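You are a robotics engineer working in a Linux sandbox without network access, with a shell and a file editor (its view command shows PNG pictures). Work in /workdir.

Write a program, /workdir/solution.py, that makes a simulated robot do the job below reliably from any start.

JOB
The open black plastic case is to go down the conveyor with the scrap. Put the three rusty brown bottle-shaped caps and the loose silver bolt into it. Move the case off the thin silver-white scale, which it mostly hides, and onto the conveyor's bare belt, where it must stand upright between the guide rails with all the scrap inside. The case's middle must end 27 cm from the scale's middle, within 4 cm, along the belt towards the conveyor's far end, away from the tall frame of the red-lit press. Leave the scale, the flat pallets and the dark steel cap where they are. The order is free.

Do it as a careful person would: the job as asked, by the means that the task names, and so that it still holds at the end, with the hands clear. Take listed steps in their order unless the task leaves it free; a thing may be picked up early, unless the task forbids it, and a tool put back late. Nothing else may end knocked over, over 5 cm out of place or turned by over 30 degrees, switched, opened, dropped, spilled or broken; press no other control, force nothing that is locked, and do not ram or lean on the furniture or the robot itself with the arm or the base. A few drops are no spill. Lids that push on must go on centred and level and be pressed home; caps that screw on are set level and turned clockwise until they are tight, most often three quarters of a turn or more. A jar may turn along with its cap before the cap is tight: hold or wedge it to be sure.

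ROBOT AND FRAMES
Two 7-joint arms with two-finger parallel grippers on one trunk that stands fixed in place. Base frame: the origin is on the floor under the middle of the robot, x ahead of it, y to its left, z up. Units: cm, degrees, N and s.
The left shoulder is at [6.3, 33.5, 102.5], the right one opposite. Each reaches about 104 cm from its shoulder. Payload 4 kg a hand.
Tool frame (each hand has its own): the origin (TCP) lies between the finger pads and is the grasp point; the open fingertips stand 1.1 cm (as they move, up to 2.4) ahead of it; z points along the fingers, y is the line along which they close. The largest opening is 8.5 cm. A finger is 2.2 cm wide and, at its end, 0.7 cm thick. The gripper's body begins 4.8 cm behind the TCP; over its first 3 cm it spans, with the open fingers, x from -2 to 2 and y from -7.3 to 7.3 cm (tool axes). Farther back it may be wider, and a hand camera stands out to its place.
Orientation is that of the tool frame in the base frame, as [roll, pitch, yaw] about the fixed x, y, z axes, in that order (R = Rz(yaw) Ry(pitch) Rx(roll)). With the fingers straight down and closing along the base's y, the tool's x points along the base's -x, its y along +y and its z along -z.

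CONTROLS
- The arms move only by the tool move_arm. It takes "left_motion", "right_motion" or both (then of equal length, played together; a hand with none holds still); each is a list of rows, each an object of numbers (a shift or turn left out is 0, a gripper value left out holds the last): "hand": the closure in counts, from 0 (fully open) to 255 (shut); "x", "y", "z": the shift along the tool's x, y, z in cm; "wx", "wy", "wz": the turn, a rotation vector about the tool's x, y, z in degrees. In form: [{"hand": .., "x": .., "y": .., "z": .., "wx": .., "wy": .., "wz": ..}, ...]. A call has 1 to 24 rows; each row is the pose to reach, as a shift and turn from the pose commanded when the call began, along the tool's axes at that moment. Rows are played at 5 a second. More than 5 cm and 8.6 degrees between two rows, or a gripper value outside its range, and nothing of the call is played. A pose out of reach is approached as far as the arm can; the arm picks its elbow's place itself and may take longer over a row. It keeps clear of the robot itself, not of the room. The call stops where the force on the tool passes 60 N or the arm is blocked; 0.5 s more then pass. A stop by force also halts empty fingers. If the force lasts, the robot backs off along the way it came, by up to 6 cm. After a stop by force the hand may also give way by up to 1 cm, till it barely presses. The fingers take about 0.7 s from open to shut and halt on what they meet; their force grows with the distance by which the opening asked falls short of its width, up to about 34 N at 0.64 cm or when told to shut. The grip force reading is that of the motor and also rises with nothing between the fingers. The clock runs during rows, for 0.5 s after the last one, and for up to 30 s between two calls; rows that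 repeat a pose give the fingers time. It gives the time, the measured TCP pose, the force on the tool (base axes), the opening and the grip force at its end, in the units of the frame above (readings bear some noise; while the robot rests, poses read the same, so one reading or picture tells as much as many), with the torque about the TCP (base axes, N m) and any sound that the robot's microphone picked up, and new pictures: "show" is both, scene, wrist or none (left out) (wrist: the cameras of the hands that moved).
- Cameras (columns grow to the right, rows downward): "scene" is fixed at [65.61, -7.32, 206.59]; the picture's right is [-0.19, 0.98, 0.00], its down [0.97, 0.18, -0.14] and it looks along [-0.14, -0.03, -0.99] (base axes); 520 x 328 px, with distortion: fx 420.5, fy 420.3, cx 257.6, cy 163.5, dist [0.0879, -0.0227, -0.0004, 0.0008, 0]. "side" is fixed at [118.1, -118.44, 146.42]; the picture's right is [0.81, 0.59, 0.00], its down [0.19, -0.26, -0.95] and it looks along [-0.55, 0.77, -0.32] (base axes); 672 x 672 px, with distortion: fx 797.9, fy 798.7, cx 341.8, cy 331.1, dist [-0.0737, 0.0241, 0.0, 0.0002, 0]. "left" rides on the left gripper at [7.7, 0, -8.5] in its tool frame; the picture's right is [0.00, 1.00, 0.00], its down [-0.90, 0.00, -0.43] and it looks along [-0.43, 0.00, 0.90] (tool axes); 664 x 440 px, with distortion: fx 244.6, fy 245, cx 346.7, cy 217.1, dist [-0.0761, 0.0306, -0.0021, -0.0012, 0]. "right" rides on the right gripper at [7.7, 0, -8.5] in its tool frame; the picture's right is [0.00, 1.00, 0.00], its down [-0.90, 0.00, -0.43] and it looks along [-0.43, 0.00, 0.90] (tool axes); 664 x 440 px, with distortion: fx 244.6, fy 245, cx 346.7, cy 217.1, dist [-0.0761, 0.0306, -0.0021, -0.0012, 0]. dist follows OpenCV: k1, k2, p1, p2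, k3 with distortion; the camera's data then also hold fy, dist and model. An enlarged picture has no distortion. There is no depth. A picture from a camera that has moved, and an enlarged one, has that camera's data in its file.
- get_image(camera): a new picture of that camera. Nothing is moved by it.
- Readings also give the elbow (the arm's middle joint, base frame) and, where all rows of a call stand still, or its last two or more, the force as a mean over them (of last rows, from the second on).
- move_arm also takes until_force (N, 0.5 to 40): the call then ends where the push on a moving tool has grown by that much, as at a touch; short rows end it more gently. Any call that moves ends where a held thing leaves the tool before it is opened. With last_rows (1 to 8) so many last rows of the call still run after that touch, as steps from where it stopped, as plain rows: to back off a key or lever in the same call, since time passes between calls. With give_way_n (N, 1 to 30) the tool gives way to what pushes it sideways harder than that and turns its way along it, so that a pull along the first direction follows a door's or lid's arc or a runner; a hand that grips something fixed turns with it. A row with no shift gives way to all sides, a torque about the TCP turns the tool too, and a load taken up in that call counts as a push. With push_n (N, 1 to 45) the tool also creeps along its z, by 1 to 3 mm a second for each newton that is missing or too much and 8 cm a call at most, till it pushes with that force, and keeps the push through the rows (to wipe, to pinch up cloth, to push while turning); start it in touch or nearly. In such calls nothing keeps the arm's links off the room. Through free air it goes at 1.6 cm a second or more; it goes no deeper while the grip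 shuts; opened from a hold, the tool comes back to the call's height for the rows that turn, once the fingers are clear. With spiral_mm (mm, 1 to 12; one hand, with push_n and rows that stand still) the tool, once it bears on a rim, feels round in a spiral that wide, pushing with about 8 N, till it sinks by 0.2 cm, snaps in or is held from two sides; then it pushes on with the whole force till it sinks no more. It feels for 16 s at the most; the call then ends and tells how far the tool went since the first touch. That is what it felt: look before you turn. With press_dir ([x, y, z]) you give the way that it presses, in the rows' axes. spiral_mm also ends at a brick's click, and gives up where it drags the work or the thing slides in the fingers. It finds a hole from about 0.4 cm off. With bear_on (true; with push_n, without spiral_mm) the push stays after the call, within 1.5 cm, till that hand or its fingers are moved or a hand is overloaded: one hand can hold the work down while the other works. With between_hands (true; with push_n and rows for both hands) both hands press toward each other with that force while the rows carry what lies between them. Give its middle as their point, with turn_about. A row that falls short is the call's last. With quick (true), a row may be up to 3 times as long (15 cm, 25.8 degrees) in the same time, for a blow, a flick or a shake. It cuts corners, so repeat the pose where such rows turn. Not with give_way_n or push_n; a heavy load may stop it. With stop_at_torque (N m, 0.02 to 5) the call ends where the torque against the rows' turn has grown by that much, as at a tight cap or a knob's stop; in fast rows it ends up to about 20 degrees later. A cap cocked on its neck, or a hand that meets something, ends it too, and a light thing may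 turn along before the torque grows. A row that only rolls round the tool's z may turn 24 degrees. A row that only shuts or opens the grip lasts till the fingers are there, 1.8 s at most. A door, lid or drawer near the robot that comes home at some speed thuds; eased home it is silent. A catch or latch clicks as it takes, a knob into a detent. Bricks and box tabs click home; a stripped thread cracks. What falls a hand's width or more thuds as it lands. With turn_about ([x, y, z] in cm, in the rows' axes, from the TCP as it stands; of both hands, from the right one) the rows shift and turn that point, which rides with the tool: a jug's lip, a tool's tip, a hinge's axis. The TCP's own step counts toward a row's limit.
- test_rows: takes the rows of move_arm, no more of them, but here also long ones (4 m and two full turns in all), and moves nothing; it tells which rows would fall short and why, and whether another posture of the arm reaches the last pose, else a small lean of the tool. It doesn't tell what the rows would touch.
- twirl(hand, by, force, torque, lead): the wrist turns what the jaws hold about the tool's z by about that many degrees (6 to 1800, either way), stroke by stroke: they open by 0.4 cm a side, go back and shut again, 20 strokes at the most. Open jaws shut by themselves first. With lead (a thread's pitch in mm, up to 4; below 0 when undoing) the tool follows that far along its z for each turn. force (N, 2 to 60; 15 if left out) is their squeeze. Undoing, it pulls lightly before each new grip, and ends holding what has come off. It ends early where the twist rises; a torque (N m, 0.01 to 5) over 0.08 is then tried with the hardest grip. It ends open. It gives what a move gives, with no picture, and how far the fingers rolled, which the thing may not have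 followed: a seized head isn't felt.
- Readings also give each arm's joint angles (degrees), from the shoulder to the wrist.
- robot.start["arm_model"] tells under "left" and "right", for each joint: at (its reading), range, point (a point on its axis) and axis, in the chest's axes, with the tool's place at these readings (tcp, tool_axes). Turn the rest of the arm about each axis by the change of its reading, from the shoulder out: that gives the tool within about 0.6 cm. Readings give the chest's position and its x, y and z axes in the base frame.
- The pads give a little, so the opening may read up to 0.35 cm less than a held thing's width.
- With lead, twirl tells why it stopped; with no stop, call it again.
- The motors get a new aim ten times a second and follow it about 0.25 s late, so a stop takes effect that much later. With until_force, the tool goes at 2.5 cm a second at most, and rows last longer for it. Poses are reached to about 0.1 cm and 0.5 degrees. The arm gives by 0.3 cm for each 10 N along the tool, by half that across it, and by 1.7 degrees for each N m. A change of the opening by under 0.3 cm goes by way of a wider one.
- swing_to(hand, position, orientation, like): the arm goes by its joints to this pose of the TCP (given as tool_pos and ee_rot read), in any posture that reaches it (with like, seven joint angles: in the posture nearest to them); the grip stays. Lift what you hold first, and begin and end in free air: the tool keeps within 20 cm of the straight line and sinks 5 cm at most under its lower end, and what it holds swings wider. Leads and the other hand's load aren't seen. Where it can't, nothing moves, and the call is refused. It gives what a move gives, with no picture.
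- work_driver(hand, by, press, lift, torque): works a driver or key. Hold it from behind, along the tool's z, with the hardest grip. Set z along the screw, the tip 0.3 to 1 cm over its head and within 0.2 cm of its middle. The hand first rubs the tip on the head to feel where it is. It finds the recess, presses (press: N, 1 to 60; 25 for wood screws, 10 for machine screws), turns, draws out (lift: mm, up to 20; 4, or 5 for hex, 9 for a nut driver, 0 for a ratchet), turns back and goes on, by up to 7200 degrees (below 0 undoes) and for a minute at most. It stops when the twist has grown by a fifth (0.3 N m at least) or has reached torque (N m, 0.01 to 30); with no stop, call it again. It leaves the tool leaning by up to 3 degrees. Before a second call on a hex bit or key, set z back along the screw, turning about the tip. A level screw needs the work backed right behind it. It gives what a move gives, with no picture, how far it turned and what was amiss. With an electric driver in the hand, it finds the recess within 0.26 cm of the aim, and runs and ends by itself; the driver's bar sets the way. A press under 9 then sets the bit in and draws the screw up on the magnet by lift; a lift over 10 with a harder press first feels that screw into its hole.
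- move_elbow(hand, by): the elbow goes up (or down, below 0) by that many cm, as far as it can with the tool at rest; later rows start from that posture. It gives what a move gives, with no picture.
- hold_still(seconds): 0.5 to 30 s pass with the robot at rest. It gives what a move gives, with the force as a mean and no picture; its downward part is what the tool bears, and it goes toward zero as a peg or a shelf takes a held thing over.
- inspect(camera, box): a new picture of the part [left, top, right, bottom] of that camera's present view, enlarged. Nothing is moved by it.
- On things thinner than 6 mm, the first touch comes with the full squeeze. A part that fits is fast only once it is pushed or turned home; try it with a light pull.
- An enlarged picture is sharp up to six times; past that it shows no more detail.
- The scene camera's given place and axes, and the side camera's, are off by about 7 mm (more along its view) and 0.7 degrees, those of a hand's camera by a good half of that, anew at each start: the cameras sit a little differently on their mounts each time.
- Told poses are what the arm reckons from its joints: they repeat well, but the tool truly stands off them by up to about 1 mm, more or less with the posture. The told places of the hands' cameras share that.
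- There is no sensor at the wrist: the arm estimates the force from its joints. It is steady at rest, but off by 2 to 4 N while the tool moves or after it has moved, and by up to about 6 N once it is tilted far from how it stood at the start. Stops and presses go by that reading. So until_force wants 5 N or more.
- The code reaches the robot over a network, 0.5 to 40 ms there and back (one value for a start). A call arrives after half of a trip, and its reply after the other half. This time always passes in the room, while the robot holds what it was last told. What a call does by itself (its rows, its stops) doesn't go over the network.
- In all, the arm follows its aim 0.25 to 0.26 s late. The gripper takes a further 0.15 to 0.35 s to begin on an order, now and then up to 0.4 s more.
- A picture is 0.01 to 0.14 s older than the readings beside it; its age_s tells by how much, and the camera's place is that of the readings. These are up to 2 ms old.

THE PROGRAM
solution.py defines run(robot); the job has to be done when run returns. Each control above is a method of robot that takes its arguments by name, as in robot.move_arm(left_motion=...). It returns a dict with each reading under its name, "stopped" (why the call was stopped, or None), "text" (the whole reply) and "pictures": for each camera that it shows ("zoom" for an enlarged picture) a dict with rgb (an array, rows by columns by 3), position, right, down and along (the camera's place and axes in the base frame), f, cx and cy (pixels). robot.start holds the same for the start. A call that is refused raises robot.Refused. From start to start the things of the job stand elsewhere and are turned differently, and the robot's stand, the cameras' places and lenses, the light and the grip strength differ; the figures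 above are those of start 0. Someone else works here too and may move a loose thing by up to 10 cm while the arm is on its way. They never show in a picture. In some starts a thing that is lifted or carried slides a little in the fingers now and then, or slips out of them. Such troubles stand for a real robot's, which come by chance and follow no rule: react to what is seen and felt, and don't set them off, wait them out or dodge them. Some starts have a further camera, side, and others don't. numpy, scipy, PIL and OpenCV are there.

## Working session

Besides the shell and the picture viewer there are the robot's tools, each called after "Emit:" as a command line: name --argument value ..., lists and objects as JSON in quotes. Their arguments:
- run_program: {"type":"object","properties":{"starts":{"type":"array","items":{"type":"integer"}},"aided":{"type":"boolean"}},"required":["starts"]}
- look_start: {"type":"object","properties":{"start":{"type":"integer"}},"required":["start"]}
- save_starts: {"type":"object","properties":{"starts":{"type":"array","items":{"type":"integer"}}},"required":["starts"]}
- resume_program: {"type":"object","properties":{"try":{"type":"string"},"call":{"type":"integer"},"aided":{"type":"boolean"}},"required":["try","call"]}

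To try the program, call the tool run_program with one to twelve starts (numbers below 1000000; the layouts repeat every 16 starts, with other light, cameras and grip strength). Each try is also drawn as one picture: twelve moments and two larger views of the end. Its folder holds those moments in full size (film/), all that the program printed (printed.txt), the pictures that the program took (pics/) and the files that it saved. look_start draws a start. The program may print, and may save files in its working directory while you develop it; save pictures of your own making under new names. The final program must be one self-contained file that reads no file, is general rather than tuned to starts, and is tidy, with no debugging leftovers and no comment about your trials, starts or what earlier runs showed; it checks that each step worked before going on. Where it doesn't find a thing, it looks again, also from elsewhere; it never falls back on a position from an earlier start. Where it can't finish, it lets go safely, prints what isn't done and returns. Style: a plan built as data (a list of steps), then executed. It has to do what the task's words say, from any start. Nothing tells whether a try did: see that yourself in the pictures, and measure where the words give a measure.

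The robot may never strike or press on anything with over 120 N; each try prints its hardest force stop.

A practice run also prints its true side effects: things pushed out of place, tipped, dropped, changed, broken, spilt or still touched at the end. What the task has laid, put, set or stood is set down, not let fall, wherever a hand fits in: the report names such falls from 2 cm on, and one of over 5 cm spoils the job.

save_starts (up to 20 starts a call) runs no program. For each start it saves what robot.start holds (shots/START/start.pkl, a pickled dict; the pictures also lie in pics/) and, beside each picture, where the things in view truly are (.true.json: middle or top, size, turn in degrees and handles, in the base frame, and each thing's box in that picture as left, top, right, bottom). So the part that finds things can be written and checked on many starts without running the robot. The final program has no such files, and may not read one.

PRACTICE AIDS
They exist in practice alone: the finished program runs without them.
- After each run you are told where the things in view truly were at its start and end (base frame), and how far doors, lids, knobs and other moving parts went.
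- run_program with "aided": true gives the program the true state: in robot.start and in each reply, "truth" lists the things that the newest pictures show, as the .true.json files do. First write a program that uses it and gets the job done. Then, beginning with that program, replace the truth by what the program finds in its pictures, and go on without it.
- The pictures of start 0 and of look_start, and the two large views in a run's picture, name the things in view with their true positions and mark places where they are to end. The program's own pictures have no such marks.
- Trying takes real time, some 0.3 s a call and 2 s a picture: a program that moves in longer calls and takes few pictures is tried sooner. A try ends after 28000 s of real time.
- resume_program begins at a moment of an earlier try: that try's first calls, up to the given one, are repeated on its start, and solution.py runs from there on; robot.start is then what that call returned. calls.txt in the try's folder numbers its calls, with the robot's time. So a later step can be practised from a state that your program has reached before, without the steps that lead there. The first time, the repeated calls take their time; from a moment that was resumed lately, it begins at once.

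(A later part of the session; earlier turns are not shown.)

```bash
cd /workdir && cat src/p7*.py
```

```text
# ---------------------------------------------------------------- choosing grips and planning

DETOUR, HOPELESS = 4.0, 100.0


@dataclass
class Grip:
    """A way to take hold of a part or of the case: the fingers come at it opened and shut on its width."""
    arm: Arm
    pose: np.ndarray
    opening: float
    width: float
    cost: float
    slanting: bool = False

    def backed_off(self, by):
        return self.pose + np.r_[by * way_up(self.pose, self.slanting), 0, 0, 0]


@dataclass
class Step:
    """One step of the plan: "stow" a part (by the wall at spot), "shift" it to a spot, or "move case" to a spot."""
    action: str
    part: Part = None
    spot: Place = None


def crowding(gaps, wanted):
    """The cost of passing things this closely."""
    return np.where(gaps < 0.25, np.inf, 5 * np.maximum(wanted - gaps, 0) ** 2)


def way_up(poses, slanting):
    """The hand's way out of each pose for each cm of height: straight up, or back along the fingers."""
    fingers = tool_axes(poses)[..., 2]
    return np.where(np.asarray(slanting, bool)[..., None], fingers / fingers[..., 2:], UP)


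def approach_cost(world, poses, balls, level, slanting=False, wanted=1.5):
    """The cost of lowering balls of the tool frame to each pose, over a surface at the given level."""
    centres, ways, gaps = carried(poses, balls[0]), way_up(poses, slanting)[:, None], np.full(len(poses), np.inf)
    for up in (0, 1.2, 2.5, 3.7, 5, 6.2, 8, 10, 13):
        free = gaps > 0.25
        if free.any():
            gaps[free] = np.minimum(gaps[free], (world.distance(centres[free] + up * ways[free], level) - balls[1]).min(1))
    return crowding(gaps, wanted)


def reach_cost(arm, poses):
    strain = arm.strain(poses)
    return np.where(strain > 0, np.inf, 0.15 * np.maximum(strain + 3, 0))


def ways_to_hold(part, yaw):
    """Rows of spin, pitch, roll, the aim's shift along and up, how far the fingers reach past it, width, opening, cost."""
    if part.standing:
        rows = grid(yaw + np.arange(0, 360, 15), (-24, -12, 0, 10, 18, 26, 34, 42), [0], [0], (0, 0.8), [1.7],
                    [2 * CAP_RADIUS], (6.6, 5.2))
        return np.c_[rows, abs(rows[:, 1] - 6) / 20 + rows[:, 4] + 0.4 * (6.6 - rows[:, 7])]
    askew = np.r_[span(24, 12), 180 + span(24, 12)]
    if part.kind == "bolt":
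        across = grid(askew, span(40, 10), span(9, 9), span(1.2, 1.2), [0], [0.65], [2 * BOLT_RADIUS], (3.6, 2.6))
        by_ends = grid((-90, 90), span(21, 7), [0], [0], [0], [0.65], [2 * BOLT_HALF], (OPEN, 7.4))
    else:
        across = grid(askew, span(40, 10), span(27, 9), [-1.1], [0], [1.5], [2 * CAP_RADIUS], (6.2, 5.2))
        by_ends = grid((-90, 90), span(42, 7), [0], [0], [0], [1.3], [CAP_HEIGHT], [OPEN])
    across = across[across[:, 7] - across[:, 6] > 1.4 + abs(wrap(across[:, 0], 90)) / 25]
    rows = np.r_[across, by_ends]
    turn, pitch, roll, along, _, _, width, opening = rows.T
    costs = abs(pitch) / 20 + abs(roll) / 7 + abs(wrap(turn, 90)) / 12 + 0.7 * abs(along) + 0.5 * (2.7 + width - opening) ** 2
    costs[len(across):] += 4
    return np.c_[turn + part.place.yaw, rows[:, 1:], costs]


def part_grips(world, arm, part):
    """The arm's cheapest grip on the part for each way of holding it, the cheapest first."""
    ways, world = ways_to_hold(part, world.belt.yaw), world.without(part)
    along, up, bite, width, opening, costs = ways[:, 3:].T
    poses = np.c_[part.middle + np.outer(along, part.place.axes[:, 0]) + np.outer(up, UP), ways[:, :3]]
    axes = tool_axes(poses)
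    poses[:, :3] -= (fingertip(width) - bite)[:, None] * axes[:, :, 2]
    lowest = np.min([poses[:, 2] + fingertip(w) * axes[:, 2, 2] - (w / 2 + 0.7) * abs(axes[:, 2, 1]) - 1.05 * abs(axes[:, 2, 0])
                     for w in (width, opening)], 0)
    poses[:, :3] += np.maximum(part.at[2] + 0.15 - lowest, 0)[:, None] * way_up(poses, True)
    costs += reach_cost(arm, poses) + reach_cost(arm, raised(poses, HOVER))
    for missed in world.missed_grips:
        costs += 2 * np.exp(-(length(carried(poses, 8 * BALL) - carried(missed, 8 * BALL)).max(1) / 4) ** 2)
    centres, radii = part.balls()
    slanting = (abs(world.belt.into(centres)[:, 0]) + radii).max() > RAIL_X - RAIL_RADIUS - 1.2
    if slanting:
        path = centres + np.arange(2, 9)[:, None, None, None] * way_up(poses, True)[:, None]
        costs += crowding((world.rail_distance(path) - radii).min((0, 2)) + 0.3, 1.0)
    for gape in np.unique(opening):
        chosen = (opening == gape) & np.isfinite(costs)
        if chosen.any():
            costs[chosen] += approach_cost(world, poses[chosen], hand_balls(gape), part.at[2], slanting)
    grips = {}
    for index in np.argsort(costs)[:np.isfinite(costs).sum()]:
        hold = *poses[index, 4:], up[index], width[index]
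        grips.setdefault(hold, Grip(arm, poses[index], opening[index], width[index], costs[index], slanting))
    return list(grips.values())


def as_held(part, grip):
    """The part as it sits once the fingers have shut on it and lined it up."""
    return replace(part, place=part.place.moved(yaw=wrap(grip.pose[3] - part.place.yaw, 90)))


def held_balls(part, grip):
    centres, radii = as_held(part, grip).balls()
    return (centres - grip.pose[:3]) @ tool_axes(grip.pose), radii


def case_spots(world, wall=None):
    """Places on the case's floor, and a cost that keeps its middle free and the load near the wall it is carried by."""
    local = grid(span(7, 1), span(8, 1), [WALL])
    spots, costs = world.case.out(local), 0.25 * np.maximum(6.5 - length(local[:, :2]), 0)
    return spots, costs + (0.15 * abs(wall.into(spots)[:, 1]) if wall else 0)


def belt_spots(world, near, reach):
    """Places on the bare belt around a point, and a cost for their distance from it."""
    spots = world.belt.out(grid(span(8, 2), world.belt.into(near)[1] + span(reach, 2), [0]))
    spots = spots[[world.support(spot) == BELT_Z for spot in spots]]
    return spots, 0.1 * length((spots - near)[:, :2])


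def best_release(world, part, grip, spots):
    """The cheapest way to set the gripped part down on one of the spots: its cost, the pose and the part there."""
    (points, costs), world = spots, world.without(part)
    index, spin = grid(range(len(points)), world.case.yaw + np.arange(0, 360, 15)).T
    if not len(index):
        return np.inf, None, None
    points, costs = points[index.astype(int)], costs[index.astype(int)]
    offsets = Rotation.from_rotvec((spin - grip.pose[3])[:, None] * UP, degrees=True).apply(grip.pose[:3] - part.at)
    poses = np.c_[points + offsets, spin, np.tile(grip.pose[4:], (len(spin), 1))]
    rise = CASE_HEIGHT + 1 if world.in_case(points[0]) else HOVER
    costs = costs + reach_cost(grip.arm, poses) + reach_cost(grip.arm, raised(poses, rise))
    costs += abs(wrap(spin - grip.pose[3])) / 300
    centres, radii = held_balls(part, grip)
    checks = (lambda p: crowding((world.distance(carried(p, centres), points[0, 2]) - radii).min(1), 1.2),
              lambda p: approach_cost(world, p, hand_balls(min(grip.width + LET_GO, OPEN)), points[0, 2]))
    best = np.inf, None, None
    order = np.argsort(costs)[:np.isfinite(costs).sum()]
    for chunk in np.array_split(order, len(order) // 500 + 1):
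        for check in checks:
            chunk = chunk[costs[chunk] < best[0]]
            if len(chunk):
                costs[chunk] += check(poses[chunk])
        if len(chunk) and costs[chunk].min() < best[0]:
            pick = chunk[costs[chunk].argmin()]
            place = Place(points[pick], as_held(part, grip).place.yaw + spin[pick] - grip.pose[3])
            best = costs[pick], poses[pick], replace(part, place=place)
    return best


def best_transfer(world, arms, part, spots):
    """The grip with which the part gets to one of the spots most easily, with the whole cost, or None."""
    best = None
    for grip in sorted((grip for arm in arms for grip in part_grips(world, arm, part)), key=lambda grip: grip.cost):
        if best and grip.cost + 0.6 > best.cost:
            break
        cost = grip.cost + best_release(world, part, grip, spots)[0]
        if cost < (best.cost if best else np.inf):
            best = replace(grip, cost=cost)
    return best


def case_goal(world):
    """Where the case is to stand: along the belt from the scale, and clear of the belt's edges."""
    x, y, _ = world.belt.into(world.scale.at)
    room = BELT_HALF - CASE_HALF[0] - 1.1
    return world.belt.moved(np.clip(x, -room, room), y + GOAL_DISTANCE + 0.3)


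def case_arrived(world):
    case, goal = world.case, case_goal(world)
    return length(case.at - goal.at) < 1.8 and abs(wrap(case.yaw - goal.yaw)) < 8 and length(case.tilt) < 2


def case_poses(case, spot, pose):
    """The tool's poses that lift the case, gripped at pose, carry it over to the spot and set it down."""
    down = as_pose(spot.out(case.into(pose[:3])), spot.axes @ case.axes.T @ tool_axes(pose))
    down[3] = pose[3] + wrap(down[3] - pose[3])
    lifted = raised(pose, CASE_LIFT)
    return np.array([lifted, at_least(down, lifted[2]), down])


def best_case_grip(world, arms, spot):
    """The cheapest grip on a plain wall's middle by which one arm can carry the case to the spot, or None."""
    grips, case, rim = [], world.case, CASE_HALF - WALL / 2
    centres, radii = hand_balls(WALL_OPENING)
    for arm in arms:
        for x, y, along in ((-rim[0], 0, 90), (rim[0], 0, 90), (0, rim[1], 0)):
            for flip, pitch in grid((0, 180), range(-20, 31, 10)):
                pose = as_pose(case.out([x, y, CASE_HEIGHT - WALL_BITE]), case.axes @ tool_axes([0, 0, 0, along + flip, pitch, 0]))
                lifted, over, down = case_poses(case, spot, pose)
                cost = abs(pitch) / 20 + reach_cost(arm, np.r_[[pose, down], np.linspace(lifted, over, 7)]).max() + abs(y) / 4
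                cost += crowding((world.distance(carried(pose, centres), case=False) - radii).min(), 1.0)
                grips.append(Grip(arm, pose, WALL_OPENING, WALL, cost))
    return min((grip for grip in grips if np.isfinite(grip.cost)), key=lambda grip: grip.cost, default=None)


def in_the_way(case, part, spot):
    """Whether the case would come near the part on its way to the spot."""
    centres, radii = part.balls()
    passes_over = (centres[:, 2] + radii).max() < case.at[2] + 0.2
    shares = [1] if passes_over else np.linspace(0.1, 1, 10)
    places = [Place(case.at + share * (spot.at - case.at), case.yaw + share * wrap(spot.yaw - case.yaw)) for share in shares]
    gaps = [(outline_distance(place.into(centres), CASE_HALF) - radii).min() for place in [case] + places]
    return min(gaps[1:]) < np.clip(gaps[0] - 0.1, 0.2, 1.5)


def relay(world, arms, part):
    """The cost and the steps of stowing the part by way of a spot on the belt, where it is gripped anew."""
    best, middle = (HOPELESS, []), world.belt.into(world.case.at)[1]
    for y in (22, -22, 27, -27, 32):
        spots = belt_spots(world, world.belt.out([0, middle + y, 0]), 2)
        grip = best_transfer(world, arms, part, spots)
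        if grip and grip.cost + DETOUR + 2 < best[0]:
            there = best_release(world, part, grip, spots)[2]
            onward = best_transfer(world.without(part), arms, there, case_spots(world))
            if onward and grip.cost + onward.cost + DETOUR < best[0]:
                best = grip.cost + onward.cost + DETOUR, [Step("shift", part, there.place), Step("stow", part)]
    return best


def stowing(world, arms, part):
    """The cost and the steps of stowing the part with the case where it is, once the other scrap is gone."""
    world = replace(world, loose=[part])
    if length(world.case.tilt) > 2:
        return HOPELESS, []
    grip = best_transfer(world, arms, part, case_spots(world))
    direct = (grip.cost, [Step("stow", part)]) if grip else (HOPELESS, [])
    return direct if direct[0] < 2 * DETOUR else min(direct, relay(world, arms, part), key=lambda entry: entry[0])


def schedule(world, arms, route):
    """The cost and the steps of taking the case along the route, each part being stowed at its easiest stop.

    The heavy caps go in as late as they can, so that the case is light to carry; the bolt needs room and goes in early.
    """
    stops = [world] + [world.with_case_at(spot) for spot in route]
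    carries = [best_case_grip(replace(stop, loose=[]), arms, spot) for stop, spot in zip(stops, route)]
    last = next((index for index, grip in enumerate(carries) if not grip), len(route))
    jobs, total = [[] for _ in stops], DETOUR * len(route)
    for part in world.loose:
        latest = next((index for index in range(last) if in_the_way(stops[index].case, part, route[index])), last)
        options = [(*stowing(stop, arms, part), index) for index, stop in enumerate(stops[:latest + 1])]
        cost, steps, index = min(options, key=lambda option: option[0] + option[2] * (1 if part.kind == "bolt" else -2))
        among_others = best_transfer(stops[index], arms, part, case_spots(stops[index]))
        jobs[index].append(((among_others.cost if among_others else HOPELESS) - cost - (part.kind == "bolt"), steps))
        total, last = total + cost, last if steps else latest
    plan = []
    for index in range(last + 1):
        steps = [step for _, steps in sorted(jobs[index], key=lambda job: job[0]) for step in steps]
        if index < last:
            wall = Place(carries[index].pose[:3], carries[index].pose[3])
            steps = [replace(step, spot=step.spot or wall) for step in steps] + [Step("move case", spot=route[index])]
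        plan += steps
    return total + HOPELESS * (last < len(route)), plan


def make_plan(world, arms):
    """The steps that are left. Where the case itself bars the way to a part, it is parked aside for a while."""
    goal = case_goal(world)
    best = schedule(world, arms, [] if case_arrived(world) else [goal])
    for parking in (goal.moved(y=y) for y in (9, 12, -3)):
        if best[0] > 2 * DETOUR + 2 * len(world.loose) and all(
                abs(parking.into(pallet.at)[1]) > CASE_HALF[1] + PALLET_HALF[1] + 1.5 for pallet in world.pallets):
            best = min(best, schedule(world, arms, [parking, goal]), key=lambda entry: entry[0])
    return best[1]
```

```bash
cd /workdir && cat src/p8*.py; cat dbg.py; cat sb.sh tr.sh ed.py
```

```text
# ---------------------------------------------------------------- doing the job

class Job:
    def __init__(self, robot):
        self.robot, self.world = robot, None
        self.arms = [Arm(robot, "left"), Arm(robot, "right")]
        self.busy = None
        self.held = None

    def use(self, arm):
        """Gives the belt over to this arm, or to none; the one that had it goes to rest."""
        if self.busy and self.busy is not arm:
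            self.busy.move(at_least(self.busy.pose, FREE_HEIGHT), self.busy.rest)
        self.busy = arm

    def travel(self, arm, pose, height=FREE_HEIGHT, step=4.0):
        """Goes up to the height and over to the place above the pose."""
        self.use(arm)
        arm.move(at_least(arm.pose, height), at_least(pose, height), step=step)

    # Looking

    def look_at(self, point, arms=None, pitch=17, height=41, held=None):
        """A picture of the belt around a point, from above it and clear of the fingers, or None."""
        spins, pitches, heights = grid(span(90, 15), np.arange(-19, 54, 4), (height, height - 5)).T
        poses = np.c_[np.zeros((len(spins), 3)), self.world.belt.yaw + spins, pitches, 0 * spins]
        if self.world.belt.into([0, 0, 0])[0] > 0:
            poses[:, 3] += 180
        sights = tool_axes(poses) @ CAMERA_AXES @ [0, -0.17, 1]
        poses[:, :3] = [*point[:2], BELT_Z] + sights * (heights / sights[:, 2])[:, None] - tool_axes(poses) @ CAMERA_AT
        costs = abs(pitches - pitch) + 0.4 * abs(spins) + height - heights
        options = [(costs + reach_cost(arm, poses) + 0.1 * length(point - arm.shoulder) + 2 * (arm is not self.busy), arm)
                   for arm in arms or self.arms]
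        costs, arm = min(options, key=lambda option: option[0].min())
        if not np.isfinite(costs.min()):
            return None
        self.travel(arm, poses[costs.argmin()])
        return arm.view(held)

    def look_along(self, start, offsets, pitch=17):
        """Pictures from over the belt's middle line, at these distances along it from a place."""
        belt = self.world.belt
        views = [self.look_at(belt.out([0, belt.into(start.at)[1] + y, 0]), pitch=pitch) for y in offsets]
        return [view for view in views if view]

    def get_ready(self):
        """Calibrates the hand cameras, and finds the belt and the case roughly in the scene picture."""
        for arm in self.arms:
            arm.grip(OPEN)
            arm.unfold()
            arm.camera_error = mount_error([self.robot.start["pictures"][arm.side], arm.picture()])
        self.busy, found = None, []
        for reply in (self.robot.start, self.robot.get_image(camera="scene")):
            scene = View(reply["pictures"]["scene"])
            belt, belt_score = find_belt(scene)
            case, case_score = spot_case(scene, belt)
            found.append((belt_score + case_score, World(belt, case)))
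        score, world = max(found, key=lambda entry: entry[0])
        if score < 1:
            raise Setback("the case wasn't found on the conveyor")
        self.world = world

    def case_in_place(self, view):
        """Tells from a close view of its rim whether the case stands where it stood."""
        case, clarity = refined(CASE_RIM, [view], self.world.case)
        return clarity > 0.4 and length(case.at - self.world.case.at) < 0.7

    def find_case(self, arms=None, held=None):
        """Looks down into the case, from several places if need be, updates its place and gives the view."""
        for y in (0, 0, -12, 0, 12, 0, -26, 0, 26, 0):
            view = self.look_at(self.world.case.out([0, y, 0]), arms, held=held)
            case = view and fit_case(view, self.world.case)
            if case:
                overhead = length((case.at - self.world.case.out([0, y, 0]))[:2]) < 4
                self.world = self.world.with_case_at(case)
                if overhead:
                    return view
        raise Setback("the case isn't to be seen upright on the belt")

    def look_into_case(self, arms=None, held=None):
        """Updates the case's place and what is in it, and gives the view."""
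        view = self.find_case(arms, held)
        self.world.stowed = find_stowed_caps(view, self.world) + find_stowed_bolt(view, self.world)
        return view

    def get_bearings(self, views):
        """Turns the belt's frame away from the press, whose pallets queue up to the case, and finds the scale."""
        world = self.world
        world.belt = refit_belt(views, world.belt, 4)[0]
        if min((world.case.into(pallet.at)[1] for pallet in find_pallets(views, world)), key=abs, default=-1) > 0:
            world.belt, world.case = world.belt.moved(yaw=180), world.case.moved(yaw=180)
        beyond = max(views, key=lambda view: world.belt.into(view.origin)[1])
        under_case = world.case.level_at(BELT_Z)
        scale, clarity = locate(SCALE_END, [beyond.masked(surfaces(beyond, world) == BELT_Z)], under_case, 6, 13)
        world.scale = scale if clarity > 0.8 else under_case

    def survey(self):
        """Looks into the case and over the belt, and from more places as long as scrap is missing."""
        views = [self.look_into_case()]
        views += self.look_along(self.world.case, (-23, 23))
        if self.world.scale is None:
            self.get_bearings(views)
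        scale = self.world.scale
        rest = [y for y in (-24, 48) if all(abs(scale.into(view.origin)[1] - y) > 14 for view in views)]
        for stations, pitch in ((rest, 17), (range(80, -60, -26), 29), (range(-36, 70, 26), 5)):
            views += self.look_along(scale, stations, pitch)
            self.take_stock(views)
            if not self.missing():
                break

    def take_stock(self, views):
        world = self.world
        world.belt = refit_belt(views, world.belt, 0.6)[0]
        if abs(world.scale.into(world.case.at)[1]) > CASE_HALF[1] + SCALE_HALF[1]:
            above = min(views, key=lambda view: length(view.origin - world.scale.at))
            above = above.masked(surfaces(above, replace(world, scale=None)) == BELT_Z)
            scale, clarity = locate(SCALE_TOP, [above], world.scale, 5, 12, span(4, 2))
            world.scale = scale if clarity > 0.5 else world.scale
        world.pallets = find_pallets(views, world)
        world.others = find_caps(views, world, olive, STEEL_SHAPES)
        world.loose = find_caps(views, world)[:CAP_COUNT]
        bolt = "bolt" in self.missing() and find_bolt(views, world)
        if bolt:
            (world.stowed if world.in_case(bolt.at) else world.loose).append(bolt)

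    def missing(self):
        """The kinds of the parts that are neither in the case nor to be seen outside it."""
        kinds = [part.kind for part in self.world.loose + self.world.stowed]
        return ["cap"] * (CAP_COUNT - kinds.count("cap")) + ["bolt"] * (1 - kinds.count("bolt"))

    def sight(self, view, part):
        """Updates the part's place from a close view, and tells whether it was there."""
        if part.kind == "bolt":
            seen = find_bolt([view], self.world, part.place, (15, 15))
        else:
            rest = [other for other in self.world.loose if other is not part and other.kind == "cap"]
            caps = [cap for cap in find_caps([view], self.world) if length(cap.at - part.at) < 13
                    and all(length(cap.at - other.at) > 2 for other in rest)]
            seen = min(caps, key=lambda cap: length(cap.at - part.at), default=None)
        if seen:
            part.place, part.standing = seen.place, seen.standing
        return seen is not None

    # Handling the scrap

    def reach_for(self, part, spots):
        """Brings an open hand just over the part, following it if it has been moved, and gives the grip."""
        for _ in range(6):
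            grip = best_transfer(self.world, self.arms, part, spots())
            if not grip:
                raise Setback(f"no hand can get at the {part.kind} and take it where it is to go")
            arm, was = grip.arm, replace(part)
            self.travel(arm, grip.backed_off(FREE_HEIGHT - grip.pose[2]))
            arm.grip(OPEN)
            self.sight(arm.view(), part)
            if part.near(was):
                arm.grip(grip.opening)
                if arm.feel(part.followed(was, grip.backed_off(HOVER))):
                    self.world.missed_grips.append(grip.pose)
                    raise Setback(f"the hand met something on its way down to the {part.kind}")
                if not self.sight(arm.view(), part):
                    raise Setback(f"the {part.kind} isn't where it was seen")
                if part.near(was):
                    return replace(grip, pose=part.followed(was, grip.pose))
        raise Setback(f"the {part.kind} is seen in another place at every look")

    def pick_up(self, part, spots):
        grip = self.reach_for(part, spots)
        arm = grip.arm
        caught = arm.feel(grip.pose, step=0.4) < 0.5 and -0.45 < arm.grip(0) - grip.width < 1.1
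        if caught:
            self.held = part, grip
        else:
            self.world.missed_grips.append(grip.pose)
            arm.grip(grip.opening)
        arm.move(grip.backed_off(8), step=1.0)
        if not caught:
            raise Setback(f"the fingers didn't get hold of the {part.kind}")
        return grip

    def lower_onto(self, part, grip, spots):
        """Carries the held part to the best of the spots, feels its way down, and gives its place there."""
        arm = grip.arm
        hanging = grip.pose[2] - part.at[2] + (CAP_BODY + 0.7 if part.standing else 3.5)

        def check_hold():
            if not arm.holding:
                raise Setback(f"the {part.kind} slipped from the fingers")

        for _ in range(5):
            check_hold()
            _, pose, there = best_release(self.world, part, grip, spots())
            if pose is None:
                break
            self.travel(arm, pose, self.world.case.at[2] + CASE_HEIGHT + hanging, step=3.0)
            check_hold()
            if not self.world.in_case(there.at) or self.case_in_place(arm.view(held_balls(part, grip))):
                arm.feel(raised(pose, 1.5))
                short = arm.feel(raised(pose, -0.4), step=0.25)
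                check_hold()
                by_the_neck = part.standing and arm.opening < grip.width - 0.45
                if short < (CAP_BODY + 1.5 if by_the_neck else 3.4):
                    return there.place
                self.world.others.append(there)
            self.look_into_case([arm], held_balls(part, grip))
        raise Setback(f"there is no room to set the {part.kind} down")

    def transfer(self, part, spots):
        """Picks the part up, sets it down on the best of the spots, and gives the arm that did it."""
        grip = self.pick_up(part, spots)
        arm, part.place = grip.arm, self.lower_onto(part, grip, spots)
        self.held, self.world = None, self.world.without(part)
        (self.world.stowed if self.world.in_case(part.at) else self.world.loose).append(part)
        arm.grip(min(max(grip.width, arm.opening) + LET_GO, OPEN))
        arm.move(at_least(arm.pose, FREE_HEIGHT), step=2.0)
        arm.grip(OPEN)
        return arm

    def stow(self, step):
        arm = self.transfer(step.part, lambda: case_spots(self.world, step.spot))
        count = len(self.world.stowed)
        self.look_into_case([arm])
        if len(self.world.stowed) < count:
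            raise Setback(f"the {step.part.kind} isn't to be seen in the case")

    def shift(self, step):
        self.transfer(step.part, lambda: belt_spots(self.world, step.spot.at, 2))

    # Handling the case

    def check_way(self, spot):
        """Makes sure that no scrap has come to lie where the case is to go."""
        for view in self.look_along(spot, [0]) if self.world.loose else []:
            for part in self.world.loose:
                if self.sight(view, part) and in_the_way(self.world.case, part, spot):
                    raise Setback(f"a {part.kind} is in the case's way")

    def grip_case(self, spot):
        for _ in range(4):
            grip = best_case_grip(self.world, self.arms, spot)
            if not grip:
                raise Setback("no arm can carry the case to its goal")
            self.travel(grip.arm, grip.backed_off(8))
            if self.case_in_place(grip.arm.view()):
                grip.arm.grip(grip.opening)
                if grip.arm.feel(grip.pose) > 0.5 or abs(grip.arm.grip(0) - WALL) > 0.3:
                    raise Setback("the fingers didn't get hold of the case's wall")
                return grip
            self.look_into_case()
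        raise Setback("the case is seen in another place at every look")

    def move_case(self, step):
        self.check_way(step.spot)
        grip = self.grip_case(step.spot)
        arm, case = grip.arm, self.world.case
        lifted, over, down = case_poses(case, step.spot, grip.pose)
        try:
            arm.move(raised(lifted, -CASE_LIFT / 2), step=0.7)
            sagging = arm.opening > WALL + 0.25
            arm.move(*raised(np.array([lifted, over]), -CASE_LIFT / 2 * sagging), step=1.5)
            if arm.feel(raised(down, -0.3), force=12, step=0.3) > CASE_LIFT:
                raise Setback("the case met something before it was down")
        except Setback:
            self.world = self.world.with_case_at(Place(case.at + (arm.pose - grip.pose)[:3] * [1, 1, 0], case.yaw))
            raise
        self.world = self.world.with_case_at(step.spot)
        arm.grip(grip.opening)
        arm.move(at_least(arm.pose, FREE_HEIGHT), step=2.0)
        arm.grip(OPEN)
        self.look_into_case()
        if length(self.world.case.at - step.spot.at) > 1.8:
            raise Setback("the case doesn't stand where it was to be set down")

    # The whole

    def let_go(self):
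        """Sets down what the busy hand holds, on a free spot or else where it is, and lifts the open hand clear."""
        arm, held, self.held = self.busy, self.held, None
        if arm is None:
            return
        if arm.holding:
            if held:
                self.lower_onto(*held, lambda: belt_spots(self.world, held[0].at, 24))
            else:
                arm.feel(raised(arm.pose, BELT_Z + 2 - arm.pose[2]), force=12)
        if arm.pose[2] < FREE_HEIGHT - 1:
            arm.grip(np.clip(arm.opening + LET_GO, 2.0, OPEN))
            arm.follow([at_least(arm.pose, FREE_HEIGHT)], 2.0)
        arm.grip(OPEN)

    def left_undone(self):
        if self.world is None:
            return ["nothing was moved"]
        notes = [f"a {part.kind} is still outside the case" for part in self.world.loose]
        notes += [f"a {kind} wasn't found" for kind in self.missing()]
        return notes + ([] if case_arrived(self.world) else ["the case isn't at its goal"])


def run(robot):
    job = Job(robot)
    actions = {"stow": job.stow, "shift": job.shift, "move case": job.move_case}
    for _ in range(ROUNDS):
        try:
            job.let_go()
            if job.world is None:
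                job.get_ready()
            job.survey()
            plan = make_plan(job.world, job.arms)
            if not plan:
                break
            for step in plan:
                actions[step.action](step)
        except Setback as setback:
            print(f"Looking again: {setback}")
    try:
        job.let_go()
        job.use(None)
    except Setback as setback:
        print(f"The hand isn't back at rest: {setback}")
    undone = job.left_undone()
    print("Not done: " + "; ".join(undone) if undone else "Done: the case stands at its goal with all the scrap in it.")


# ---- development wrapper (not part of the final program)
import pickle as _pk, time as _tm
np.set_printoptions(precision=2, suppress=True, linewidth=220)
_LOG = []; _TXT = []; _SNAP = []; _TR = {}
def _say(*a): _TXT.append(' '.join(str(x) for x in a))
def _ps(p): return f"{p.kind}{'|' if p.standing else '_'}{p.at.round(1)}{wrap(p.place.yaw):.0f}"
class _Rec:
    def __init__(s, r): s.r = r; s.start = r.start; s.Refused = r.Refused
    def __getattr__(s, n):
        def f(**k):
            try: o = getattr(s.r, n)(**k)
            except s.Refused as e:
                _LOG.append((n, k, str(e))); _say('  REFUSED', n, e); raise
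            _LOG.append((n, k, dict(o)))
            if n in ('move_arm', 'swing_to'):
                h = k.get('hand') or ('left' if 'left_motion' in k else 'right')
                _say(f"    #{len(_LOG)} {n} {h} t={o['t']} rows={len(k.get(h+'_motion',[]))} uf={k.get('until_force')} p={o[h+'_tool_pos']} F={o[h+'_force']} w={o[h+'_grip_width']}/{o[h+'_grip_force']} q={np.round(o[h+'_joint angles']).astype(int).tolist()}", ('STOP ' + o['stopped'][:110]) if o['stopped'] else '', [l for l in o['text'].split('\n') if 'sound' in l or 'heard' in l] or '')
            else: _say(f"    #{len(_LOG)} {n} {k}")
            for t in o.get('truth', []) or []:
                if 'conveyor' in t['name'] or 'button' in t['name']: continue
                key = (t['name'], tuple(t['centre']), t['tilt'])
                if key not in _TR: _TR[key] = 1; _say('      true', t['name'], t['centre'], t['yaw'], t['tilt'])
            return o
        return f
def _trace(owner, name, fmt, snap=False):
    g = owner if isinstance(owner, dict) else None
    f = g[name] if g else getattr(owner, name)
    def w(*a, **k):
        t = _tm.process_time(); o = f(*a, **k); _say(f'  {name} ({_tm.process_time()-t:.1f}s)', fmt(o, *a)); return o
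    if g: g[name] = w
    else: setattr(owner, name, w)
_G = globals()
_trace(_G, 'make_plan', lambda o, *a: [(s.action, s.part and _ps(s.part)) for s in o])
_trace(_G, 'mount_error', lambda o, *a: o)
_trace(_G, 'locate', lambda o, ol, *a: f"{[k for k,v in _G.items() if v is ol][0]} {o[0].at} {o[0].yaw:.1f} score {o[1]:.2f}")
_trace(_G, 'bolt_sightings', lambda o, *a: [(round(s, 2), _ps(p)) for s, p in o[:4]])
_trace(_G, 'find_stowed_caps', lambda o, *a: [_ps(p) for p in o])
_trace(_G, 'best_case_grip', lambda o, *a: o and f"{o.arm.side} {o.pose} {o.cost:.2f}")
_trace(Job, 'take_stock', lambda o, j, *a: f"loose {[_ps(p) for p in j.world.loose]} stowed {[_ps(p) for p in j.world.stowed]} others {[_ps(p) for p in j.world.others]} pallets {[p.at[:2].round(1).tolist() for p in j.world.pallets]}")
_trace(Job, 'case_in_place', lambda o, j, v: f"{o} " + (lambda c: f'{c[0].at - j.world.case.at} {c[1]:.2f}')(refined(CASE_RIM, [v], j.world.case)))
_trace(Job, 'sight', lambda o, j, v, p, *a: f"{o} {_ps(p)}")
_trace(Job, 'reach_for', lambda o, *a: f"{o.arm.side} {o.pose} open {o.opening} cost {o.cost:.2f}")
_run = run; _print = print
def print(*a): _say('>>', *a); _print(*[str(x)[:150] for x in a])
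def run(robot):
    try: _run(_Rec(robot))
    finally:
        open('trace.txt', 'w').write('\n'.join(_TXT) + '\n')
        def pack(o):
            if isinstance(o, str): return o
            o = dict(o); o['pictures'] = {c: dict(p, rgb=cv2.imencode('.png', p['rgb'])[1]) for c, p in o['pictures'].items()}; return o
        _pk.dump((pack(robot.start), [(n, k, pack(o)) for n, k, o in _LOG]), open('log.pkl', 'wb'))
# sb.sh run before after : context round the setbacks
sh tr.sh $1 0 9999 ${4:-135} | grep -v -e sightings -e find_stowed | sed 's/STOP stopped in/STOP/; s/ t=[0-9.]*//; s/(.* hand): the force on.*/touch/' | grep -B${2:-6} -A${3:-0} '>> Look'
# tr.sh run [from] [to]  : condensed trace
grep -v -e get_image -e 'true parts' -e 'true stock' runs/$1/trace.txt | sed -e 's/ move_arm//; s/ uf=None//; s/ q=\[[^]]*\]//; s/, /,/g; s/  */ /g; s/ (0\.[0-9]s)//' | awk -v a=${2:-0} -v b=${3:-9999} '/^ #/{n=substr($1,2)+0} n>=a&&n<=b' | cut -c1-${4:-230}
def edit(name,*pairs):
    name=[f for f in __import__('glob').glob('/workdir/src/*.py')+__import__('glob').glob('/workdir/*.py') if f.split('/')[-1].startswith(name)][0]
    s=open(name).read()
    for p in pairs:
        if len(p)==2:
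            assert p[0] in s,(name,p[0]); s=s.replace(*p)
        else:
            a=s.index(p[0]); b=s.index(p[1],a) if p[1] else len(s); s=s[:a]+p[2]+s[b:]
    open(name,'w').write(s)
```

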